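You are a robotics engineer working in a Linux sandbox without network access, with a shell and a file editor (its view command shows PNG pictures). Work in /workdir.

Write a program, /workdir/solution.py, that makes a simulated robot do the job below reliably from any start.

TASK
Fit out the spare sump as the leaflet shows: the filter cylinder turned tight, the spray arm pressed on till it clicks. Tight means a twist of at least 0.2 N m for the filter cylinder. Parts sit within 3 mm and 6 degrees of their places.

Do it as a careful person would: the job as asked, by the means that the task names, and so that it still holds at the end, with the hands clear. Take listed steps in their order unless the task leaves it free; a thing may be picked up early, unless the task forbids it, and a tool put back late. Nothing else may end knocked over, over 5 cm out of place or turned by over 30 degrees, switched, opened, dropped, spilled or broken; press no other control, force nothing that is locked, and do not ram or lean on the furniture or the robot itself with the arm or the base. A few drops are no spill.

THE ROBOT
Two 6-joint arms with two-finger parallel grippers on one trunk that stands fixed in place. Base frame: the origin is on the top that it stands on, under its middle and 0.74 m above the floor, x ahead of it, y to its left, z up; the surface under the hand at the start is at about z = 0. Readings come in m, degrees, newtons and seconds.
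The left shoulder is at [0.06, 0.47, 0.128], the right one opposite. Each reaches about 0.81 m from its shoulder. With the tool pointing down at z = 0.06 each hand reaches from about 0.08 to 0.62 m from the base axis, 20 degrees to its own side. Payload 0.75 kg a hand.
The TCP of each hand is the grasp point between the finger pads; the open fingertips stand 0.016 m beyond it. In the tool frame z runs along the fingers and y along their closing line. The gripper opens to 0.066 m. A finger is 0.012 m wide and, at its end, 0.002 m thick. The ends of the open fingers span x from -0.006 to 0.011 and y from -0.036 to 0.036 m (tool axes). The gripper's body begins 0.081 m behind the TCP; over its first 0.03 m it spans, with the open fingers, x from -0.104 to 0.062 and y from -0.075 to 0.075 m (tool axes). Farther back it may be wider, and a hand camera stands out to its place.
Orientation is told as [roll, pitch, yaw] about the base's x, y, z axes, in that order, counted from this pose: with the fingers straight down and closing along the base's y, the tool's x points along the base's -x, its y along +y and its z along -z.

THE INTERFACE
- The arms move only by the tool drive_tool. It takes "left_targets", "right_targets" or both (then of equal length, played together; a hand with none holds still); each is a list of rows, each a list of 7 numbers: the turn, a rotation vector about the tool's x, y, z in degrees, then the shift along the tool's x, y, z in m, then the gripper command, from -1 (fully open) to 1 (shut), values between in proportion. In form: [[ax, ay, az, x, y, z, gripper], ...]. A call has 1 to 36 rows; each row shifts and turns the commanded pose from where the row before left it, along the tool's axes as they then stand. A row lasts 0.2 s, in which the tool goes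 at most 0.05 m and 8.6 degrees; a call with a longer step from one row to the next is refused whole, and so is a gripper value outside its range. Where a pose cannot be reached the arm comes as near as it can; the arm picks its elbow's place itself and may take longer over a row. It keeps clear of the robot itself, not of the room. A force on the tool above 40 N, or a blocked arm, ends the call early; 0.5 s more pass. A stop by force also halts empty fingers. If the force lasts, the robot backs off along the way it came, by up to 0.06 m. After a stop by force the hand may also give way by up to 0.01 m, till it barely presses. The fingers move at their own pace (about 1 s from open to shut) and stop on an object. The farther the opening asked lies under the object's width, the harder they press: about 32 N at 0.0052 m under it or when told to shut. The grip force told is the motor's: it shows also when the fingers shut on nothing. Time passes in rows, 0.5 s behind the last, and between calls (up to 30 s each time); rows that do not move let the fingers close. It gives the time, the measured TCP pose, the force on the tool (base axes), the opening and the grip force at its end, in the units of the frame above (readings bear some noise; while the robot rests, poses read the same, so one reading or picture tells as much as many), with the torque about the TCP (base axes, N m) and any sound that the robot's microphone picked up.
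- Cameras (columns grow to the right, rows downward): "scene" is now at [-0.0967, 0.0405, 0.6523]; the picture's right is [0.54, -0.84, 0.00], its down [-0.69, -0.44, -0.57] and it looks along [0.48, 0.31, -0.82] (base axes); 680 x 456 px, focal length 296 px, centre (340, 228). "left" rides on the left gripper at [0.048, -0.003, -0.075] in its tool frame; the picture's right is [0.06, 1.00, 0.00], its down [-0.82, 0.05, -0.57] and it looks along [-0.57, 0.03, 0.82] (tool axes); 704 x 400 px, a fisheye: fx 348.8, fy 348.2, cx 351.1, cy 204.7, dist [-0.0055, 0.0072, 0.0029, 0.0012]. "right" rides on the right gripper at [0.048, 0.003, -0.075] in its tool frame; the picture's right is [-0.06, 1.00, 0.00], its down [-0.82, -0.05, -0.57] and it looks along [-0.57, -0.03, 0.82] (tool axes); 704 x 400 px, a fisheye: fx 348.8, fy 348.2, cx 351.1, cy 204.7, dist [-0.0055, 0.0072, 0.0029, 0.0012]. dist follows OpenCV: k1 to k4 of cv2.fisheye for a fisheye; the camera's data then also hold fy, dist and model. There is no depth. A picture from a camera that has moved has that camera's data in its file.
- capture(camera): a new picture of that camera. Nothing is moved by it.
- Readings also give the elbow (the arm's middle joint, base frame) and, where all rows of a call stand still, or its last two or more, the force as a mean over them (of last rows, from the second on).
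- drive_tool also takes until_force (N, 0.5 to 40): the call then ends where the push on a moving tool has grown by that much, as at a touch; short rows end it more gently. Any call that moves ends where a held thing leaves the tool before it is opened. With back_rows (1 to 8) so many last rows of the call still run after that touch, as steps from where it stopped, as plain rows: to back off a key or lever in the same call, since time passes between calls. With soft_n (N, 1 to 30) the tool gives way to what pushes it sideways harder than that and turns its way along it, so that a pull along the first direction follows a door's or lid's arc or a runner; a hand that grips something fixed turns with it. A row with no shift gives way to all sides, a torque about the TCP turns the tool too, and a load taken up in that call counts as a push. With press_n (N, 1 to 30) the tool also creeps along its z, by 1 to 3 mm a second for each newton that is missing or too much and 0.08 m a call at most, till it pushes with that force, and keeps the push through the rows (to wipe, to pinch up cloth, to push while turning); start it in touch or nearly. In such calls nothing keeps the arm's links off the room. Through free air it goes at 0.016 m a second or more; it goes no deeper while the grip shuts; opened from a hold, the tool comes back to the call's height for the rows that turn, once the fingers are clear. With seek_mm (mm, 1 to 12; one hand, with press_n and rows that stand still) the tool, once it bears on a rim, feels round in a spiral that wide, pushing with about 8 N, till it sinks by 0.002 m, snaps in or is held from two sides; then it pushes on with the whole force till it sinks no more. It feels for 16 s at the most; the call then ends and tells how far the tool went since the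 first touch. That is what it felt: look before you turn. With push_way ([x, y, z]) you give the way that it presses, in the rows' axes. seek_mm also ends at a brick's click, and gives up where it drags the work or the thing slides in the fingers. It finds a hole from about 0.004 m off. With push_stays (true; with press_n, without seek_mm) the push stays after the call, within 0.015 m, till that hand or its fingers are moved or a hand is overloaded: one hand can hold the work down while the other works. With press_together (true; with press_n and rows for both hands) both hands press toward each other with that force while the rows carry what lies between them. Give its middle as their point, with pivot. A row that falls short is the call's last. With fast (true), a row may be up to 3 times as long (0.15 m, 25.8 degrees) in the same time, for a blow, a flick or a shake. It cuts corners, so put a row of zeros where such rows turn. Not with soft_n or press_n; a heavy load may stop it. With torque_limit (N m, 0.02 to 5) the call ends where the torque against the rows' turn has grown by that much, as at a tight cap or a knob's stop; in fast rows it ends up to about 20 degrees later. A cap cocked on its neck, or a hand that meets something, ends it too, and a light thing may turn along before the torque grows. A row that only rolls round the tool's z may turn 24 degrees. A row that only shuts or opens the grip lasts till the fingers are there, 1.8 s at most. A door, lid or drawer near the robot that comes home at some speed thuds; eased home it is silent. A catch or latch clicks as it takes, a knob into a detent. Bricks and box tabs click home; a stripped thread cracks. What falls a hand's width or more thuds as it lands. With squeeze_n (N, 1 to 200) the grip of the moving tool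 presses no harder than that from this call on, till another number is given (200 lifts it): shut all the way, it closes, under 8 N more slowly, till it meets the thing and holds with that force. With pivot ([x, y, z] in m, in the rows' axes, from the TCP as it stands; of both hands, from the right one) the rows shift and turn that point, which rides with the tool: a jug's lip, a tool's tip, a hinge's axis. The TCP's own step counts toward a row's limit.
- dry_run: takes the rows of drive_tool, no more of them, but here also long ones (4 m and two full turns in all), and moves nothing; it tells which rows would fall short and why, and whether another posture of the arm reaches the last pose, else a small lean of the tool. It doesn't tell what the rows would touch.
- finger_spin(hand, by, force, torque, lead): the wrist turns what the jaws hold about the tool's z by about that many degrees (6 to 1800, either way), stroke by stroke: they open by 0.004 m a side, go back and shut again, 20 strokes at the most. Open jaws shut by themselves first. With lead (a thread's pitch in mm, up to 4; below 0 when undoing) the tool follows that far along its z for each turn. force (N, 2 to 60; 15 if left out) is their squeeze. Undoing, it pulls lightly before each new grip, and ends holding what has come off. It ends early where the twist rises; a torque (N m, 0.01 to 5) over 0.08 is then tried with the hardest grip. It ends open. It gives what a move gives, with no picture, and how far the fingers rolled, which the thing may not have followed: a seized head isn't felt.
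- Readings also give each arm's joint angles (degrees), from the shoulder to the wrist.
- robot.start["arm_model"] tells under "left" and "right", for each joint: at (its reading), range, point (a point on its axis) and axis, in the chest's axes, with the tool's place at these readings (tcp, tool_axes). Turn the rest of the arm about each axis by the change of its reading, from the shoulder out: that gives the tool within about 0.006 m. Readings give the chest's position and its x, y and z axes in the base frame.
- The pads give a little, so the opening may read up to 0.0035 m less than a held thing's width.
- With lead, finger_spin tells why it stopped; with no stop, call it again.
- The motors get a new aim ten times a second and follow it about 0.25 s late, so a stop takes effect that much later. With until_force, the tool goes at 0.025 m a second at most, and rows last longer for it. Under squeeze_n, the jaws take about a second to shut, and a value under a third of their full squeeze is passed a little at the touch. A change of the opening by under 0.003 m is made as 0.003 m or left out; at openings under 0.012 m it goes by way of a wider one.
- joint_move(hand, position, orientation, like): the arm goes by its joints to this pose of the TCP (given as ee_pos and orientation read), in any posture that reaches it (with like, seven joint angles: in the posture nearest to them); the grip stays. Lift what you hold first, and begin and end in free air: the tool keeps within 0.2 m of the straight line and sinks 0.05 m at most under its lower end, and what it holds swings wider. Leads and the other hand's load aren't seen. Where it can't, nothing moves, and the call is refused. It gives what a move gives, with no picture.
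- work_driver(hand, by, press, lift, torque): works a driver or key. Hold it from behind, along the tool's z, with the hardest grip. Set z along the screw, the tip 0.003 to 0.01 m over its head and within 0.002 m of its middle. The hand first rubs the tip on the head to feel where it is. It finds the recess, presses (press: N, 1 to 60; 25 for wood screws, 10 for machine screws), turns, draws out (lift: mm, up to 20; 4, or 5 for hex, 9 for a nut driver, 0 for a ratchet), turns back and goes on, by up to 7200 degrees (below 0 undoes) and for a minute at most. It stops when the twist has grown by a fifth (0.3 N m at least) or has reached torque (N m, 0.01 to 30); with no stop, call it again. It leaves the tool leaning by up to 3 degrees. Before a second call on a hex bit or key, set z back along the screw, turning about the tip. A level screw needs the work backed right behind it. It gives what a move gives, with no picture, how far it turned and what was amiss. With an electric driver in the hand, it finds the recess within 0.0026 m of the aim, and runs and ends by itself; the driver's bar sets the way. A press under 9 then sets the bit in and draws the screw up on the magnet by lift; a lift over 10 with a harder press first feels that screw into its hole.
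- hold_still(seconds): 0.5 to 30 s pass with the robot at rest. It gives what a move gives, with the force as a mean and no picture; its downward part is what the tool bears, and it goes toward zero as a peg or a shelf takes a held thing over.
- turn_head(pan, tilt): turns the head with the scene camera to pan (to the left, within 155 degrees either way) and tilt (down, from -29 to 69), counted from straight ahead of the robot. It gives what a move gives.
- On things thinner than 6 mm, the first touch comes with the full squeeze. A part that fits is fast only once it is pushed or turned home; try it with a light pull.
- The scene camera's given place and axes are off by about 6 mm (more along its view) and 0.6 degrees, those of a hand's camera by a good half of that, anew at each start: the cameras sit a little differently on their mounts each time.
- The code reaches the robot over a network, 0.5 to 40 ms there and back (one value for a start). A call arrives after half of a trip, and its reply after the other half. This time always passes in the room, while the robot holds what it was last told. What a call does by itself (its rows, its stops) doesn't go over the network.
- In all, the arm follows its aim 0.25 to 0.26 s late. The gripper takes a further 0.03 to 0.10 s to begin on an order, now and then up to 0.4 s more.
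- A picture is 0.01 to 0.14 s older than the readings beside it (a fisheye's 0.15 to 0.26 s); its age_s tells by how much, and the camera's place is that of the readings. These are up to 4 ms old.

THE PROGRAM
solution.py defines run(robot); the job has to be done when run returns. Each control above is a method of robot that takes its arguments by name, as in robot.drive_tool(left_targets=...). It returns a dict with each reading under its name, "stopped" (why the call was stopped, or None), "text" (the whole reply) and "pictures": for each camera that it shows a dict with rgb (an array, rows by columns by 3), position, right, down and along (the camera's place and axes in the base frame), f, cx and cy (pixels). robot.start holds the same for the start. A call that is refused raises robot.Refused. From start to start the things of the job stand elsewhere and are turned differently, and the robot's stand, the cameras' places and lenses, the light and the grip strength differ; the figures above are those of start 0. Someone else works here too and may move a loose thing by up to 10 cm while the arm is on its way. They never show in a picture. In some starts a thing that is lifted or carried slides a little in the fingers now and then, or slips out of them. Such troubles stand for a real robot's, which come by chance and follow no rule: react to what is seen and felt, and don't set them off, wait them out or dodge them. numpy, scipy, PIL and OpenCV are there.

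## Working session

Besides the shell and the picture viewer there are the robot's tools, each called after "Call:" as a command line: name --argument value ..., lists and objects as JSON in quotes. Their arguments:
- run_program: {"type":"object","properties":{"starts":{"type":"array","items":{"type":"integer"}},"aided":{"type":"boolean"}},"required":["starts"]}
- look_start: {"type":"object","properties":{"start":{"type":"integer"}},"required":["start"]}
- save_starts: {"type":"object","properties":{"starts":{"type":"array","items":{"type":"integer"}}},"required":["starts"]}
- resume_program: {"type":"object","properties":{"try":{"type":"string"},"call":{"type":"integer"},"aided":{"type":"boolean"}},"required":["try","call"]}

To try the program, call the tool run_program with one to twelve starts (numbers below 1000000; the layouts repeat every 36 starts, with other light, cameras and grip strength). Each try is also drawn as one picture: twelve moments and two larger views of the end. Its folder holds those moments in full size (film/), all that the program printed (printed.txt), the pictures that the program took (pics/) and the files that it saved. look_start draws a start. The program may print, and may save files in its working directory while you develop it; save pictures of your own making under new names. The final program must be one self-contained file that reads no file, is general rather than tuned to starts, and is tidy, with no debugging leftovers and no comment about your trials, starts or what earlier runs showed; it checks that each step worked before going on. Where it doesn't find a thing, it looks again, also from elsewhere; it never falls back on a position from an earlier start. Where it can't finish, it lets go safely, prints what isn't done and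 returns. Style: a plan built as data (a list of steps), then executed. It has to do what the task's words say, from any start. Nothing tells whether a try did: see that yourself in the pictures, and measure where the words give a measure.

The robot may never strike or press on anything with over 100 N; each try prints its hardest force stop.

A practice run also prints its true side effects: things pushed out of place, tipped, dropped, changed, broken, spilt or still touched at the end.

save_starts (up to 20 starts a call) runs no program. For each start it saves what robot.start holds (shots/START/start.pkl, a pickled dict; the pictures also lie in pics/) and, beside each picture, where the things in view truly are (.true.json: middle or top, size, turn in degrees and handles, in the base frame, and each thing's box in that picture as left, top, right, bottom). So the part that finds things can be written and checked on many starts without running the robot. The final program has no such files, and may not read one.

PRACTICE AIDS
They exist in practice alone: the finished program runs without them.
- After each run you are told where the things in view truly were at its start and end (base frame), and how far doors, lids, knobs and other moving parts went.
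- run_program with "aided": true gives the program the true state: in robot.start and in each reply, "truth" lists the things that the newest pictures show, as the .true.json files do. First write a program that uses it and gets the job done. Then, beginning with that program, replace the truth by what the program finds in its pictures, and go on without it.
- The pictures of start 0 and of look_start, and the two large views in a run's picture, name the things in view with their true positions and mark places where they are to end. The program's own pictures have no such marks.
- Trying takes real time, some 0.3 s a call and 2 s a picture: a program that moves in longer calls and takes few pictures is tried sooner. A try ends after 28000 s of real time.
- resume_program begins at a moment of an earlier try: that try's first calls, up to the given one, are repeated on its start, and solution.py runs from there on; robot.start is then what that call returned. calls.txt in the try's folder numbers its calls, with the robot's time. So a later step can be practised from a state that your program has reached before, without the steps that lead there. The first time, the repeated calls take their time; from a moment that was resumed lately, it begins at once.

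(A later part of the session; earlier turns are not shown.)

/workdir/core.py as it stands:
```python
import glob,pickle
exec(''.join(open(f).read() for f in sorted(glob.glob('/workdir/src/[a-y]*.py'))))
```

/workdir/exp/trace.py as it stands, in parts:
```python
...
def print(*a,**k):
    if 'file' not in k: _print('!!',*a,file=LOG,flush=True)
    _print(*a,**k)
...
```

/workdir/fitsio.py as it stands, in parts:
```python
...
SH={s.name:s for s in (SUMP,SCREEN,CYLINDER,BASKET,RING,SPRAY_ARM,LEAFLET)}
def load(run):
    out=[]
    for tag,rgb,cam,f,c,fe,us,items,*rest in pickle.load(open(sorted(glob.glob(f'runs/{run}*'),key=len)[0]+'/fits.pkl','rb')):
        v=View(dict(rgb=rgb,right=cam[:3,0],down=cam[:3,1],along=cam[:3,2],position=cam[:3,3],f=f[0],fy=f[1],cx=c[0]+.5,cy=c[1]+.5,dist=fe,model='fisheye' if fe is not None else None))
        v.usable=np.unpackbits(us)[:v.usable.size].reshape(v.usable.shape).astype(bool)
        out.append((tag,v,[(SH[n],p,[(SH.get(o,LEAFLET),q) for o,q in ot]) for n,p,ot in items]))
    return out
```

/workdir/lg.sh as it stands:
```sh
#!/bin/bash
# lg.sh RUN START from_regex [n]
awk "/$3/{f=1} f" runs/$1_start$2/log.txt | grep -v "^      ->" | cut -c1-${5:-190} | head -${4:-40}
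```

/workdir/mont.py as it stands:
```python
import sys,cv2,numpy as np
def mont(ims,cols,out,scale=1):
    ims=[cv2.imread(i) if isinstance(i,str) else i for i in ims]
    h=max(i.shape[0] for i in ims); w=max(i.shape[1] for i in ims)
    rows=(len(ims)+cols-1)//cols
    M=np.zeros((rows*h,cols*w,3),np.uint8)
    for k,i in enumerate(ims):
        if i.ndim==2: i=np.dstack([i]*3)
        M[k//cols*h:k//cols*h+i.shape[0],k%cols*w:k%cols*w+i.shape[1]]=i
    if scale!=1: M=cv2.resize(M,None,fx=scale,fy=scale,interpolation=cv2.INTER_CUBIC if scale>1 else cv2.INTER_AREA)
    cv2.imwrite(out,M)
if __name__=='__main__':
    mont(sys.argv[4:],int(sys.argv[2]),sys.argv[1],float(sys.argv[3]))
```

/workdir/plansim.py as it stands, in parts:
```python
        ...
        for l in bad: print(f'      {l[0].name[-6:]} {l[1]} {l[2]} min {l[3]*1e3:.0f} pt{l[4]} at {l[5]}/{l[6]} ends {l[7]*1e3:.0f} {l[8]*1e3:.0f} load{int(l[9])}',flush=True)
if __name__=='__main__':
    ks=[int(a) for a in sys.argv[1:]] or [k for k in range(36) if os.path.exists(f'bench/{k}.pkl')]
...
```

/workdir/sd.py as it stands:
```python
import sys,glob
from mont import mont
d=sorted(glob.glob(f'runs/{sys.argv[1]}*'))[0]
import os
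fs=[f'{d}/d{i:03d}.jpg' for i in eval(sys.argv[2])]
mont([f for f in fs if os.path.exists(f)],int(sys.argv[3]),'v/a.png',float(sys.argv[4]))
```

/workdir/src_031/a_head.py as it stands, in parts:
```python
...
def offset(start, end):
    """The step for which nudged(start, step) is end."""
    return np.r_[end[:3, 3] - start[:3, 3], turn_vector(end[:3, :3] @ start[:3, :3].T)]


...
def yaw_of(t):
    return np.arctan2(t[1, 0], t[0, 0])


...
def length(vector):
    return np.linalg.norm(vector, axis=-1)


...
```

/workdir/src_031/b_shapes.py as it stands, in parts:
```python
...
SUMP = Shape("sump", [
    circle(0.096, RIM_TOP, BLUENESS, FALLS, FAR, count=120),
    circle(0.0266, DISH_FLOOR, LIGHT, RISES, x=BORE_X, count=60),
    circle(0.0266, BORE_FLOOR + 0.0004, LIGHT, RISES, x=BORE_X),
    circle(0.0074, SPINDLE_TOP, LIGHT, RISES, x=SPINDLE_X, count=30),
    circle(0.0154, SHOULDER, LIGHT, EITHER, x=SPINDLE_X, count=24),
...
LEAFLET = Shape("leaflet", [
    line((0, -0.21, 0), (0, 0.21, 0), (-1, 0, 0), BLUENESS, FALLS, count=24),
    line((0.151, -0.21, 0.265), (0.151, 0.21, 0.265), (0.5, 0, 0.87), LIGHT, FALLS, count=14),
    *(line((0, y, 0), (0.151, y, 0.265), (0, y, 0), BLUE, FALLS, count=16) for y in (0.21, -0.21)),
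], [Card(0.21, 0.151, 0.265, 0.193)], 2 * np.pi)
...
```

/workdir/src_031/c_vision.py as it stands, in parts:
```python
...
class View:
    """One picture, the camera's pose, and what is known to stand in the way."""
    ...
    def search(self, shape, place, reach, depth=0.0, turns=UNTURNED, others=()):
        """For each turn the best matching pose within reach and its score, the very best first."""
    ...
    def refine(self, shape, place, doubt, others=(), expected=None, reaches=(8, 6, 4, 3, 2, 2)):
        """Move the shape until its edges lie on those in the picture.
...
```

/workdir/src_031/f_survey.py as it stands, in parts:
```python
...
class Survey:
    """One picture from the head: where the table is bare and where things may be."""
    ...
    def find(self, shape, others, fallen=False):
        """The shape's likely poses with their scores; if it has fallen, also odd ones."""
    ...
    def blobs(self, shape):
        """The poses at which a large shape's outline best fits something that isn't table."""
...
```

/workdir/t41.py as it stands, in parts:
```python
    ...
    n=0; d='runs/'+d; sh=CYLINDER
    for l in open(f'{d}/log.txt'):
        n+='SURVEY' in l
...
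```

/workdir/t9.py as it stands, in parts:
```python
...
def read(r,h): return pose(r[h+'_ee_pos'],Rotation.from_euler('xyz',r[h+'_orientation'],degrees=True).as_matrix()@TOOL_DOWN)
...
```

```bash
cd /workdir && ./lg.sh 031 108 "fit strainer" 62 170
```

```text
== #191 79s fit strainer basket
 #191 HOLD strainer basket left direct=True w0.0106 z0.051 yaw-58 tilt12 cost0.5 at [380.  -23.6   0. ] z[0. 0.] yaw-58.0
  #191 route left n33 to [354.  18. 151.] worst 0.0
     arrived [ 1.1  1.1 -0.9  0.4  0.   0.1] F [-2.2  4.4 -0.3]
    d35 #194 r basket 0.85 n123 [  0.2   1.9   0.7  -0.2  -0.3 -16.2] 
 #194 HOLD strainer basket left direct=True w0.0106 z0.051 yaw136 tilt-12 cost0.4 at [377.8 -19.2   0. ] z[0. 0.] yaw-44.1
  #194 route left n31 to [360.  -2. 156.] worst 0.0
     arrived [-0.3 -0.9  1.3  0.1  0.   0.2] F [-3.4  7.  -1.1]
    d36 #197 r basket 0.93 n123 [ 0.2 -1.6  0.9 -0.   0.2 -0.7] 
== #197 84s take strainer basket
    d37 #200 r basket 0.91 n116 [-0.3  0.1  0.4 -0.1  0.3 -0.1] 
    d38 #203 r basket 0.85 n97 [ 0.1 -0.2  0.2 -0.4  0.2 -0.1] 
   #208 settle(5) [-0.2  0.   0.3 -0.1 -0.1  0. ]
   #210 settle(0) [-0.6 -0.5 -0.3 -0.  -0.2 -0.2]
   #211 open 0.0 0.0108 F [-2.   3.7  1.4] [ 0.01 -0.07  0.  ] [373.1 -16.7  55.4] z[ 8.  -8.4] yaw-45.0
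    d39 #213 r basket 0.95 n58 [-0.7 -0.4 -0.4 -0.1  0.2 -0.2] 
== #214 84s set_in
  #214 route left n33 to [319. 190. 173.] worst 0.1
     arrived [ 3.2  0.7  5.2 -0.9 -0.5  0. ] F [-0.1  0.5  2.4]
    d40 #217 r basket 0.85 n57 [ 0.2  9.1 -0.5 12.9 -0.4 -0.3] 
    load slide [ 8.8  0.3  2.2 -0.6 12.9  0.2] gap 0.0108
    d41 #217 sump 1.00 n33 [ 0.2 -0.4 -0.1 -0.1 -0.  -0. ] 
    d42 #220 r basket 0.88 n59 [-0.   0.2 -0.1  0.2  0.1  0. ] 
    load slide [ 0.2 -0.   0.1  0.1  0.2 -0. ] gap 0.0108
    d43 #220 sump 1.00 n32 [ 0.5 -0.4 -0.  -0.1 -0.1 -0. ] 
   #221 settle(1) [ 0.2 -0.3  0.9 -0.2 -0.  -0.1]
   #225 lower 157>146 False 154:2 151:1 149:1 146:1 F [ 3.3 -4.   1.3] off [0.4 0.2] foot 87.6 
   #226 lower 146>105 True 145:9 F [ 0.2 -0.2  9.1] off [0.1 0.6] foot 86.6 
    d44 #229 r basket 0.86 n57 [-0.  -0.   0.1 -0.  -0.   0. ] 
    load slide [-0.  -0.  -0.1 -0.  -0.  -0. ] gap 0.0108
    d45 #229 sump 1.00 n31 [ 0.4 -0.4 -0.  -0.1 -0.1 -0. ] 
   #230 settle(1) [ 0.6  0.2  0.2 -0.4 -0.3  0.2]
   #235 lower 156>146 False 154:-1 152:1 150:1 147:1 145:2 F [0.  0.3 2.2] off [ 0.4 -0. ] foot 87.0 
   #236 lower 145>105 True 145:11 F [-1.   1.6 10.9] off [ 0.4 -0.1] foot 86.9 
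    d46 #239 r basket 0.88 n59 [ 0.1  0.2  0.1  0.2 -0.1  0. ] 
    load slide [ 0.2  0.1 -0.1 -0.1  0.2 -0. ] gap 0.0108
    d47 #239 sump 1.00 n32 [ 0.2 -0.4  0.1 -0.1 -0.  -0. ] 
   #239 settle(0) [ 0.2 -0.4  0.3  0.5  0.1 -0.1]
   #243 lower 156>146 False 153:0 151:0 146:1 145:1 F [0.4 0.1 1.2] off [-1.2  0.1] foot 87.0 
   #244 lower 145>105 True 145:8 F [-1.5  0.4  8.1] off [-1.2  0.1] foot 86.5 
    d48 #247 r basket 0.87 n58 [-0.   0.1 -0.   0.1 -0.  -0. ] 
    load slide [ 0.1 -0.   0.  -0.   0.1 -0. ] gap 0.0108
    d49 #247 sump 1.00 n31 [ 0.2 -0.2  0.2 -0.  -0.  -0. ] 
   #249 settle(2) [ 0.3 -0.3  0.4 -0.2 -0.2 -0.1]
   #254 lower 157>146 False 153:1 152:2 147:2 147:1 145:2 F [0.2 0.2 1.6] off [ 0.6 -0.5] foot 87.0 
   #255 lower 145>105 True 145:8 F [ 1.  -1.7  8.2] off [ 0.5 -0.5] foot 86.6 
    d50 #258 r basket 0.88 n61 [ 0.2 -0.   0.7 -0.1 -0.3 -0.2] 
    load slide [-0.   0.2 -0.7 -0.3 -0.1  0.2] gap 0.0108
    d51 #258 sump 1.00 n30 [ 0.2 -0.4  0.3 -0.  -0.  -0. ] 
   #260 settle(2) [ 0.3 -0.5  0.  -0.   0.1 -0.1]
   #265 lower 156>146 True 154:0 152:1 150:2 147:0 146:7 F [ 2.8 -0.3  6.8] off [ 0.3 -0.6] foot 87.7 
    d52 #268 r basket 0.93 n63 [ 0.1  0.1  0.1  0.  -0.1  0.1] 
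    load slide [ 0.1  0.1 -0.1 -0.1  0.  -0.1] gap 0.0108
    d53 #268 sump 1.00 n31 [ 0.4 -0.1 -0.  -0.  -0.  -0. ] 
   #276 settle(8) [ 0.9  0.4  0.9 -0.  -0.3 -0.1]
   #281 lower 157>146 False 154:1 153:1 150:1 147:2 144:2 F [ 0.4 -1.   1.8] off [-0.4  0.7] foot 86.3 
   #282 lower 144>105 True 144:11 F [-2.   0.6 11.4] off [-0.4  0.7] foot 86.0 
    d54 #285 r basket 0.88 n59 [ 0.   0.1 -0.1  0.1 -0.  -0. ] 
    load slide [ 0.1  0.   0.1 -0.   0.1  0. ] gap 0.0108
    d55 #285 sump 1.00 n31 [-0. -0.  0. -0.  0. -0.] 
   #287 settle(2) [-0.1  0.5  0.4 -0.2 -0.2  0.1]
   #291 lower 156>146 False 153:1 150:1 146:2 145:2 F [ 0.6 -0.3  1.5] off [ 0.1 -0.2] foot 87.1 
```

```bash
cd /workdir && python3 sd.py 031_start108 "[39,40,42,44]" 2 1.0; ./lg.sh 031 108 "doesn't go in" 32 170
```

```text
!! Trouble as I try to set the strainer basket into the cylinder: the strainer basket doesn't go in.
== #381 95s recover
== #382 95s put_down
 SPOT [140. 140.   0.] z[0. 0.] yaw89.0
  #382 route left n10 to [140. 138. 100.] worst 0.1
     arrived [ 1.4  0.1  3.6 -0.1 -1.  -0.1] F [ 1.5 -3.9 -1.1]
    d70 #385 r basket 0.93 n67 [-0.   0.5 -4.6  0.5 -0.   0.4] 
    load slide [ 0.7 -0.   4.6 -0.   0.5 -0.4] gap 0.0108
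   #390 lower 79>50 True 76:2 73:2 70:2 67:8 F [-0.6  0.4  8. ] off [ 1.5 -0.8] foot 2.5 
   #392 open 0.0228 0.0228 F [-0.2 -1.1 -1.6] [0.05 0.02 0.04] [142.3 137.7  67.6] z[-1.2 -2.2] yaw89.7
== #393 98s fit strainer basket
 #393 HOLD strainer basket left direct=True w0.0106 z0.051 yaw89 tilt-0 cost0.0 at [141.7 140.6   0. ] z[0. 0.] yaw89.1
  #393 route left n33 to [142. 144. 159.] worst 0.0
     arrived [ 3.2  0.8  0.8 -0.3 -0.2  0.3] F [ 1.6 -1.3 -2.3]
    d71 #396 r basket 0.96 n117 [ 0.4 -1.8  1.5 -0.   0.  -3.4] 
== #396 102s take strainer basket
    d72 #399 r basket 0.97 n113 [-0.1 -0.1  0.7 -0.   0.1 -0.1] 
    d73 #402 r basket 0.97 n105 [-0.1  0.3  0.4 -0.1  0.1  0.4] 
   #402 settle(0) [-0.2 -0.5 -0.2  0.1 -0.1 -0.5]
   #404 settle(0) [-0.   0.2  1.3 -0.2 -0.1 -0. ]
   #405 open 0.0 0.0108 F [-0.2 -1.5  6.2] [ 0.03  0.07 -0.03] [142.2 135.1  60.4] z[ 0.1 -0.3] yaw-94.1
    d74 #407 r basket 0.93 n56 [ 0.  -0.1 -0.3  0.  -0.   0. ] 
== #408 103s set_in
  #408 route left n45 to [319. 193. 177.] worst 0.1
     arrived [ 0.7 -2.5  1.2 -0.7  0.2  0.6] F [-0.4 -0.3  0.9]
    d75 #412 r basket 0.97 n68 [-0.1  1.9 -3.3  2.4  0.1  0.2] 
    load slide [ 2.  -0.1  3.3  0.1  2.4 -0.2] gap 0.0108
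    d76 #412 sump 1.00 n36 [ 0.3 -0.2 -0.2 -0.  -0.  -0. ] 
    d77 #415 r basket 0.93 n65 [-0.  -0.  -0.  -0.   0.  -0.1] 
    load slide [-0.  -0.   0.   0.  -0.   0.1] gap 0.0108
    d78 #415 sump 1.00 n33 [ 0.2 -0.1  0.1 -0.  -0.  -0. ] 
   #416 settle(1) [ 0.5  0.2  0.9 -0.  -0.1  0.2]
```

View /workdir/v/a.png

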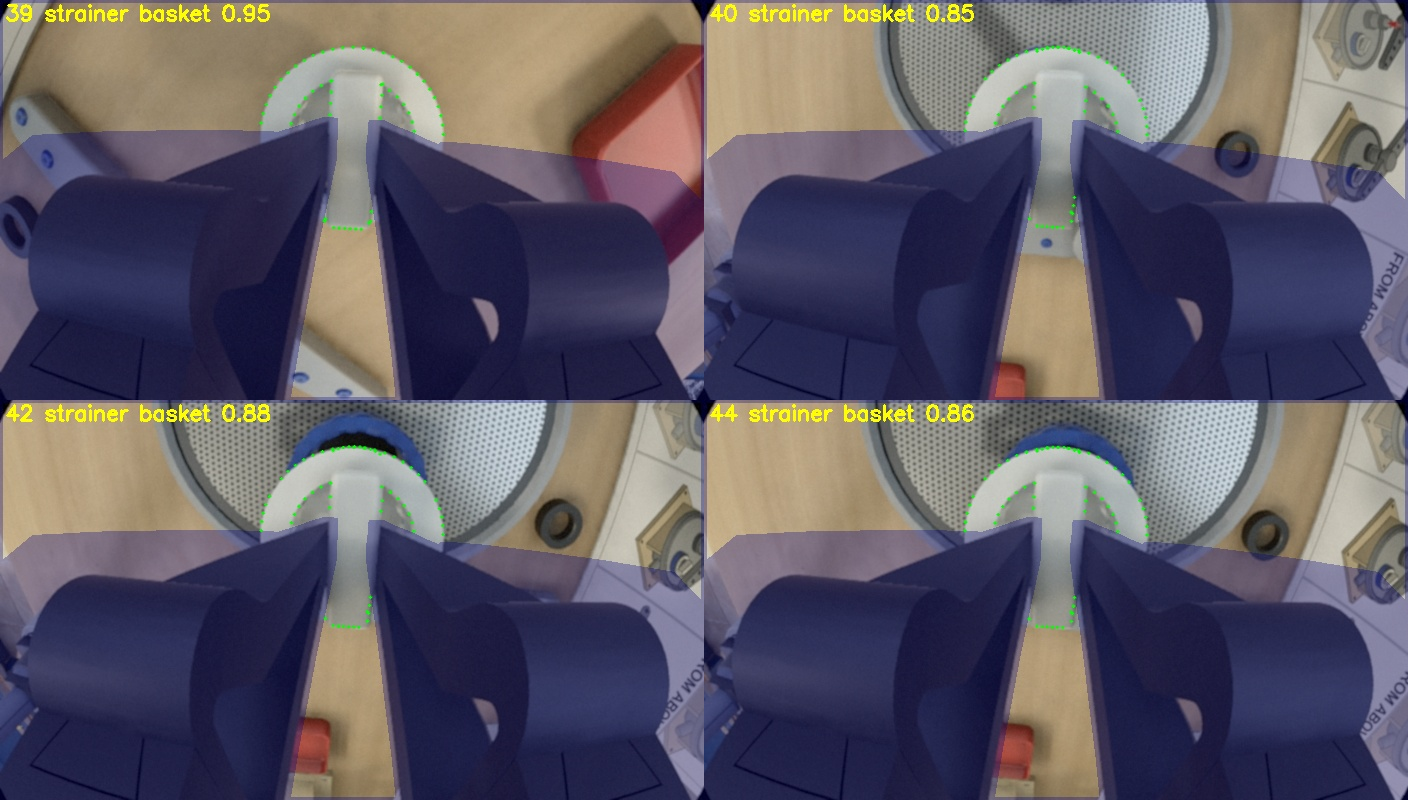

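```bash
cd /workdir && cat fitsio.py; cat > t43.py <<'E'
from fitsio import *
import sys
np.set_printoptions(suppress=True,linewidth=200)
U=np.array([1e3]*3+[57.3]*3)
F=pickle.load(open('runs/031_start108/fits.pkl','rb'))
f=F[40]
print(len(f),f[0])
E
python3 t43.py 2>&1 | tail -5 | cut -c1-200
```

```text
from core import *
SH={s.name:s for s in (SUMP,SCREEN,CYLINDER,BASKET,RING,SPRAY_ARM,LEAFLET)}
def load(run):
    out=[]
    for tag,rgb,cam,f,c,fe,us,items,*rest in pickle.load(open(sorted(glob.glob(f'runs/{run}*'),key=len)[0]+'/fits.pkl','rb')):
        v=View(dict(rgb=rgb,right=cam[:3,0],down=cam[:3,1],along=cam[:3,2],position=cam[:3,3],f=f[0],fy=f[1],cx=c[0]+.5,cy=c[1]+.5,dist=fe,model='fisheye' if fe is not None else None))
        v.usable=np.unpackbits(us)[:v.usable.size].reshape(v.usable.shape).astype(bool)
        out.append((tag,v,[(SH[n],p,[(SH.get(o,LEAFLET),q) for o,q in ot]) for n,p,ot in items]))
    return out
9 strainer basket 0.85
```

```bash
cd /workdir && cat > t43.py <<'E'
from fitsio import *
import sys,re
np.set_printoptions(suppress=True,linewidth=200)
U=np.array([1e3]*3+[57.3]*3)
def cases(d):
    L=open(d+'/log.txt').read().split('\n'); out=[]
    for a,b in zip(L,L[1:]):
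        m=re.match(r'\s+d(\d+) ',a)
        if m and 'load slide' in b: out.append((int(m.group(1)),a,b))
    return out
if __name__=='__main__':
  for d in sorted(sum((glob.glob(f'runs/{r}_start*') for r in sys.argv[1:]),[])):
    F=None
    for i,a,b in cases(d):
        if 'None' in b: print(d[5:],a.strip()[:90],'NONE'); continue
        s=np.array(re.search(r'\[(.*)\]',b).group(1).split(),float)
        if length(s[3:])<4 and length(s[:3])<4: continue
        F=F or pickle.load(open(d+'/fits.pkl','rb'))
        tag,rgb,cam,f,c,fe,us,items,(expected,doubt)=F[i]
        v=View(dict(rgb=rgb,right=cam[:3,0],down=cam[:3,1],along=cam[:3,2],position=cam[:3,3],f=f[0],fy=f[1],cx=c[0]+.5,cy=c[1]+.5,dist=fe,model='fisheye'))
        v.usable=np.unpackbits(us)[:v.usable.size].reshape(v.usable.shape).astype(bool)
        n,p,ot=items[0]; sh=SH[n]; others=[(SH.get(o,LEAFLET),q) for o,q in ot]
        if expected is None: print(d[5:],i,n[-6:],'plain',tag[-4:],s); continue
        e=v.refine(sh,expected,doubt,others)
        print(d[5:],i,n[-6:],'rival',tag[-4:],re.search(r'n\d+',a).group(),s,f'| plain {e.support:.2f} n{e.count}',(offset(expected,e.pose)*U).round(1),a[a.find(' T('):][:50] if ' T(' in a else '')
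E
export OMP_NUM_THREADS=1 OPENBLAS_NUM_THREADS=1; timeout 500 python3 t43.py 022 025 026 031 2>&1 | cut -c1-210 | tail -60
```

```text
022_start10 32 basket rival 0.91 n71 [ 0.4 -0.1  4.2  0.1  0.3 -0.2] | plain 0.91 n71 [-0.   0.4 -4.2  0.3  0.1  0.2]  T([0.321, -0.154, 0.141], 90.0, 0)
022_start28 24 linder rival 0.95 n156 [ 0.4 -0.2 11.8  0.1 -0.8 -0. ] | plain 0.19 n29 [-1.   0.7 -0.7  0.4  0.1  0. ]  T([0.321, -0.103, 0.124], 105.0, 1)
022_start28 41 basket rival 0.92 n66 [ 0.6 -0.   4.4 -0.   0.5  0.1] | plain 0.92 n67 [ 0.1  0.5 -4.5  0.5 -0.1 -0.2]  T([0.324, -0.107, 0.139], 89.0, 1)
022_start8 44 basket rival 0.90 n65 [ 1.9 -0.   4.2  0.1  3.  -0.2] | plain 0.92 n58 [-0.1  3.7 -3.3  5.7  0.2  0.2]  T([0.321, -0.004, 0.141], 90.0, 2)
025_start14 16 screen rival 0.56 n55 [ 12.1   1.5  -0.3  -0.4 -11.1   0.5] | plain 0.65 n43 [ 0.8 -0.9 -0.   0.7  0.5  0.1]  T([0.32, -0.064, 0.095], -90.0, 1)
025_start14 18 screen rival 0.81 n138 [-14.2  -1.1   6.6   0.5  -0.1   0.4] | plain 0.33 n48 [ 0.1 -0.2  0.9  1.5  0.6  0. ]  T([0.104, 0.128, 0.055], 64.0, 2)
025_start14 27 screen rival 0.50 n65 [ 10.   -3.6   8.9   0.7 -13.5  -0.4] | plain 0.53 n50 [-0.  -0.1  0.   0.  -0.1 -0.2]  T([0.321, -0.064, 0.095], -90.0, 1)
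025_start14 29 screen rival 0.89 n166 [-12.3   3.6  -4.8  -1.    0.7   0.2] | plain 0.32 n60 [-0.4 -0.2 -0.2 -0.7 -0.3  0.2]  T([0.144, 0.118, 0.053], 61.0, 2)
025_start8 71 ay arm rival 0.84 n90 [-0.9 -0.   2.3 -0.7  1.7  3.9] | plain 0.14 n35 [ 0.   0.4 -2.5 -1.5  0.6  0.4]  T([0.323, 0.076, 0.184], -93.0, 3)
026_start18 42 basket plain 0.90 [ 3.2  0.1  0.8  0.   5.1 -0.6]
026_start20 d19 #86 cylinder 0.22 n45 [ 0.3  1.3 -1.9  1.4 -0.5  0. ]  T([0.317, 0.195, 0.126], 60.0,  NONE
026_start20 21 linder rival 0.96 n200 [ 0.1  0.2 11.5 -0.1  2.7 -0.1] | plain 0.25 n50 [-0.2 -0.7  0.5 -0.1 -0.   0. ]  T([0.32, 0.197, 0.112], 60.0, 3)
026_start21 d25 #122 cylinder 0.26 n41 [-0.2 -2.   0.2 -1.5  0.1 -0. ]  T([0.32, -0.105, 0.122], -110. NONE
026_start21 27 linder rival 0.95 n156 [-0.2  0.1 15.9 -0.1 -0.3 -0. ] | plain 0.21 n32 [-0.5 -1.8 -0.6 -1.6  0.5 -0. ]  T([0.322, -0.104, 0.108], -110.0, 1)
026_start23 17 screen rival 0.73 n118 [-2.3 -0.7  4.9  0.4 -7.7 -0.9] | plain 0.47 n68 [ 0.5  0.4 -1.8  0.6 -0.5  0.1]  T([0.322, -0.114, 0.176], -88.0, 9)
026_start24 27 linder plain 0.96 [ 0.7 -0.3  5.7  0.3  0.8 -0. ]
026_start24 40 basket plain 0.92 [ 1.6  0.1  5.4 -0.1  1.7  0.8]
026_start25 60 ay arm rival 0.72 n72 [ 0.4 -0.1  2.9  0.5 -3.3  4. ] | plain 0.26 n28 [ 1.5  4.4 -5.2  3.3 -1.2  0.8]  T([0.321, -0.026, 0.182], -94.0, 3)
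026_start29 50 g ring plain 0.90 [-0.8 -0.   4.2  0.1  0.2 -0. ]
026_start31 7 screen plain 0.80 [-0.7 -0.1  2.9 -0.2 -4.6 -0.2]
031_start102 d16 #92 r screen 0.40 n42 [ 0.6 -0.2 -1.1 -0.4 -1.2  0.1] NONE
031_start106 d27 #146 cylinder 0.28 n57 [ 0.8 -1.1 -0.9 -1.6 -1.  -0.1] NONE
031_start106 55 g ring plain 0.84 [ 0.1  0.1  5.5 -0.1 -0.1  0. ]
031_start106 65 ay arm rival 0.79 n74 [-0.4  0.1  1.3  0.1 -1.3  4. ] | plain 0.20 n34 [ 0.2  0.7 -1.3  1.6 -0.4  0.1] 
031_start108 40 basket rival 0.85 n57 [ 8.8  0.3  2.2 -0.6 12.9  0.2] | plain 0.77 n48 [-0.2  0.1 -0.2  0.2  0.1 -0.1] 
031_start108 70 basket plain 0.93 [ 0.7 -0.   4.6 -0.   0.5 -0.4]
031_start109 39 basket rival 0.83 n54 [ 4.4 -0.2  1.7  0.3  6.5 -0.5] | plain 0.82 n46 [-0.  -2.   0.3 -2.9  0.  -0.1] 
031_start111 36 basket plain 0.85 [-3.3 -0.2  3.8  0.2 -3.9  0.4]
```

```bash
cd /workdir && cat > t44.py <<'E'
from fitsio import *
import sys,re
np.set_printoptions(suppress=True,linewidth=200)
U=np.array([1e3]*3+[57.3]*3)
for d in sorted(sum((glob.glob(f'runs/{r}_start*') for r in sys.argv[1:]),[])):
    F=pickle.load(open(d+'/fits.pkl','rb')); L=open(d+'/log.txt').read().split('\n')
    for a,b in zip(L,L[1:]):
        m=re.match(r'\s+d(\d+) ',a)
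        if not(m and 'INSPECT' in b): continue
        tag,rgb,cam,f,c,fe,us,items,(expected,doubt)=F[int(m.group(1))]
        if expected is None: continue
        v=View(dict(rgb=rgb,right=cam[:3,0],down=cam[:3,1],along=cam[:3,2],position=cam[:3,3],f=f[0],fy=f[1],cx=c[0]+.5,cy=c[1]+.5,dist=fe,model='fisheye'))
        v.usable=np.unpackbits(us)[:v.usable.size].reshape(v.usable.shape).astype(bool)
        n,p,ot=items[0]; sh=SH[n]; others=[(SH.get(o,LEAFLET),q) for o,q in ot]
        e=v.refine(sh,expected,doubt,others); cnt=int(re.search(r' n(\d+)',a).group(1))
        if cnt<1.4*e.count: print(d[5:],m.group(1),n[-6:],tag[-4:],cnt,(offset(expected,p)*U).round(1),f'| plain {e.support:.2f} n{e.count}',(offset(expected,e.pose)*U).round(1))
E
export OMP_NUM_THREADS=1 OPENBLAS_NUM_THREADS=1; timeout 300 python3 t44.py 025 026 031 2>&1 | cut -c1-180 | tail -20
cat > t45.py <<'E'
from core import *
p=pickle.load(open('runs/031_start107/scene1.pkl','rb'))
s=Survey(p); L=[(LEAFLET,q) for q,sc in s.find(LEAFLET,[]) if sc>.5]
print([((q[:2,3]*1e3).round().tolist(),round(np.degrees(yaw_of(q))),round(float(sc),2)) for q,sc in s.find(SUMP,L)])
print([(q[:2,3]*1e3).round().tolist() for q in s.blobs(SUMP)])
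cv2.imwrite('v/a.png',np.vstack([p['rgb'][:,:,::-1],np.dstack([s.bare*255]*3).astype(np.uint8)]))
E
timeout 200 python3 t45.py 2>&1 | tail -3 | cut -c1-600
```

```text
025_start5 27 linder 0.96 166 [ 0.4  0.1 -0.7  0.1  0.2 -0. ] | plain 0.96 n168 [ 0.4  0.1 -0.7  0.1  0.2 -0. ]
025_start5 37 basket 0.89 110 [-0.3  0.   0.8  1.1  0.  -0.8] | plain 0.89 n115 [-0.1 -2.4  0.3 -2.6 -0.4 -0.6]
025_start5 47 g ring 0.88 45 [ 0.2  0.1  0.7 -0.8 -0.   0. ] | plain 0.86 n44 [ 0.1  0.1  0.7 -0.8  0.1  0. ]
025_start5 57 ay arm 0.74 98 [-0.3  0.2  0.1  0.2 -0.1 -0.2] | plain 0.73 n97 [-0.3  0.2  0.1  0.2 -0.1 -0.2]
025_start5 59 ay arm 0.78 110 [-0.1  0.4 -1.4  0.4  0.2 -0.2] | plain 0.76 n107 [-0.   0.4 -1.4  0.4  0.2 -0.2]
025_start7 14 screen 0.53 94 [ 0.6  0.9  0.5 -0.3  1.7  2. ] | plain 0.53 n95 [ 0.6  0.9  0.6 -0.3  1.7  2. ]
025_start7 26 linder 0.95 167 [ 0.4 -0.3  2.2 -0.2 -0.5 -0. ] | plain 0.94 n169 [ 0.4 -0.3  2.2 -0.2 -0.5 -0. ]
025_start7 29 linder 0.97 171 [ 0.2  0.  -0.3  0.2  0.2 -0. ] | plain 0.97 n172 [ 0.2  0.  -0.3  0.2  0.2 -0. ]
025_start7 39 basket 0.95 111 [ 0.3 -0.6 -0.1 -0.1 -0.2 -0.1] | plain 0.95 n113 [ 0.3 -0.6 -0.1 -0.1 -0.2 -0.1]
025_start7 49 g ring 0.70 43 [ 0.2  2.2 10.1 -1.7 -1.5  0.1] | plain 0.83 n50 [-0.3 -0.5  1.4 -4.6 -1.3 -0. ]
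025_start7 51 g ring 0.82 40 [-1.3 -0.1  1.1 -0.5  0.8  0. ] | plain 0.82 n40 [-1.3 -0.1  1.1 -0.5  0.8  0. ]
025_start7 61 ay arm 0.66 94 [-0.   0.1  0.2 -0.1 -0.2  0.3] | plain 0.66 n94 [-0.   0.1  0.2 -0.1 -0.2  0.3]
025_start7 63 ay arm 0.71 90 [-0.3  0.1 -1.2 -0.2 -0.2  0.3] | plain 0.71 n90 [-0.3  0.1 -1.2 -0.2 -0.2  0.3]
025_start8 16 screen 0.68 132 [ 0.3  0.5  0.8  0.1 -0.3 -0.3] | plain 0.68 n132 [ 0.3  0.5  0.8  0.1 -0.3 -0.3]
025_start8 33 linder 0.93 169 [-0.   0.2  2.3  0.1  0.1 -0. ] | plain 0.94 n174 [-0.   0.2  2.3  0.1  0.1 -0. ]
025_start8 36 linder 0.97 168 [-0.1 -0.2 -0.4 -0.5 -0.1  0. ] | plain 0.97 n171 [-0.1 -0.2 -0.4 -0.5 -0.1  0. ]
025_start8 51 basket 0.97 114 [-0.8  0.5  0.2  0.2 -0.1  0.9] | plain 0.97 n117 [-0.8  0.5  0.2  0.2 -0.1  0.9]
025_start8 66 g ring 0.88 45 [ 0.1 -0.1  1.2 -0.9 -0.4  0. ] | plain 0.87 n45 [ 0.1 -0.1  1.2 -0.9 -0.3  0. ]
025_start8 76 ay arm 0.78 108 [-0.1  0.  -0.   0.4 -0.5 -0.3] | plain 0.78 n108 [-0.1  0.  -0.   0.4 -0.5 -0.3]
025_start8 78 ay arm 0.78 108 [ 0.   0.3 -1.2  0.1 -0.1 -0.4] | plain 0.78 n105 [ 0.   0.3 -1.2  0.1 -0.1 -0.4]
[([178.0, 134.0], -48, 0.54), ([49.0, 445.0], -138, 0.25), ([47.0, -433.0], 156, 0.23)]
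[[44.0, 432.0], [44.0, -420.0], [204.0, 120.0], [208.0, 148.0], [196.0, 148.0], [192.0, 148.0], [204.0, 148.0], [200.0, 148.0], [188.0, 144.0], [192.0, 144.0]]
```

View /workdir/v/a.png

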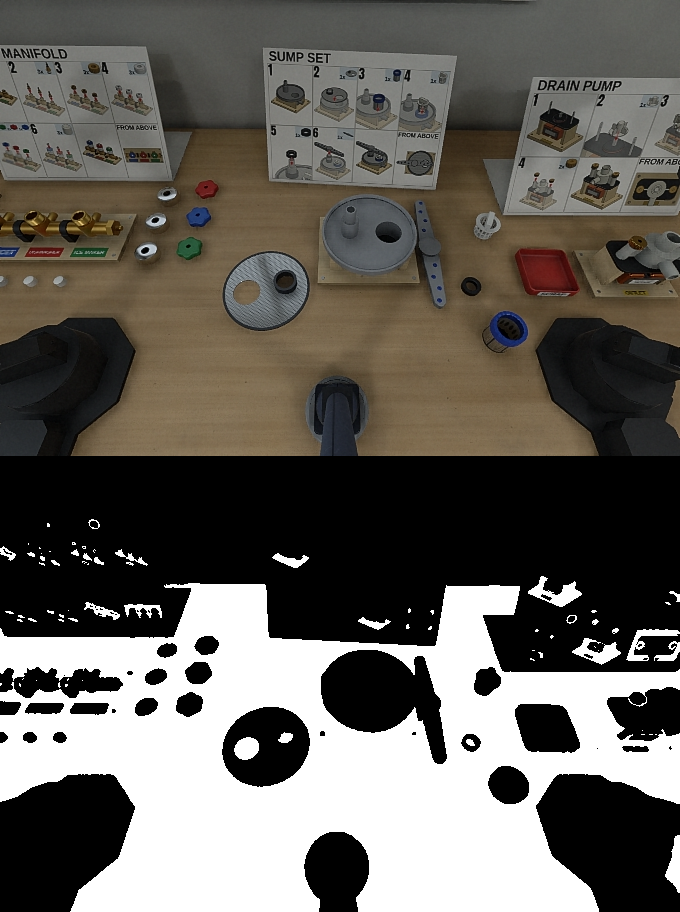

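```bash
cd /workdir && sed -i 's/if cnt<1.4\*e.count:/if length(offset(e.pose,p)[:3])>0.0015:/' t44.py && export OMP_NUM_THREADS=1 OPENBLAS_NUM_THREADS=1; timeout 400 python3 t44.py 022 025 026 028 029 030 031 2>&1 | cut -c1-180 | tail -24; cat ed.py
```

```text
022_start12 14 screen 0.49 91 [-0.6 -0.1  2.1  0.5 -0.1 -1.5] | plain 0.49 n95 [-0.1 -0.6  0.8 -0.1 -0.4 -0.6]
022_start17 21 screen 0.75 76 [-0.4  0.5  2.2 -0.4 -0.2 -0.5] | plain 0.70 n79 [-0.3  1.   0.6  0.3 -0.5 -0.5]
022_start28 56 g ring 0.77 43 [-0.5  1.3  7.3 -1.1 -0.2  0. ] | plain 0.81 n50 [ 0.4 -0.   7.5 -7.9 -5.9 -0. ]
022_start30 19 screen 0.55 82 [ 2.1 -3.9  3.5  4.8  1.7 -5.2] | plain 0.50 n86 [ 0.5 -0.5  2.3  1.   0.6  0.3]
022_start33 27 screen 0.60 76 [ 0.1  0.7 -0.1  0.8  0.   0.5] | plain 0.53 n75 [ 0.  -0.1  2.3  0.3 -0.2  0.2]
022_start35 21 screen 0.59 79 [ 0.3  0.7  0.3  0.2 -0.3  1.1] | plain 0.50 n64 [ 1.6 -0.8  0.4  2.7  1.9  0.9]
022_start8 14 screen 0.68 81 [ 2.1 -3.4  1.7  5.   2.8 -3.4] | plain 0.63 n72 [ 2.4 -0.8  1.9  1.4  3.   4.1]
025_start5 37 basket 0.89 110 [-0.3  0.   0.8  1.1  0.  -0.8] | plain 0.89 n115 [-0.1 -2.4  0.3 -2.6 -0.4 -0.6]
025_start7 49 g ring 0.70 43 [ 0.2  2.2 10.1 -1.7 -1.5  0.1] | plain 0.83 n50 [-0.3 -0.5  1.4 -4.6 -1.3 -0. ]
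025_start8 14 screen 0.65 102 [ 3.  -4.6 -0.   8.6  4.2 -2.6] | plain 0.61 n69 [-0.1 -0.7  2.3  0.9 -0.1 -2.1]
def sub(f,a,b):
    f='/workdir/src/'+f; s=open(f).read(); assert s.count(a)==1,(f,a,s.count(a)); open(f,'w').write(s.replace(a,b))
def between(f,a,z,b):
    f='/workdir/src/'+f; s=open(f).read(); assert s.count(a)==1,(f,a,s.count(a)); i=s.index(a); j=s.index(z,i); open(f,'w').write(s[:i]+b+s[j:])
```

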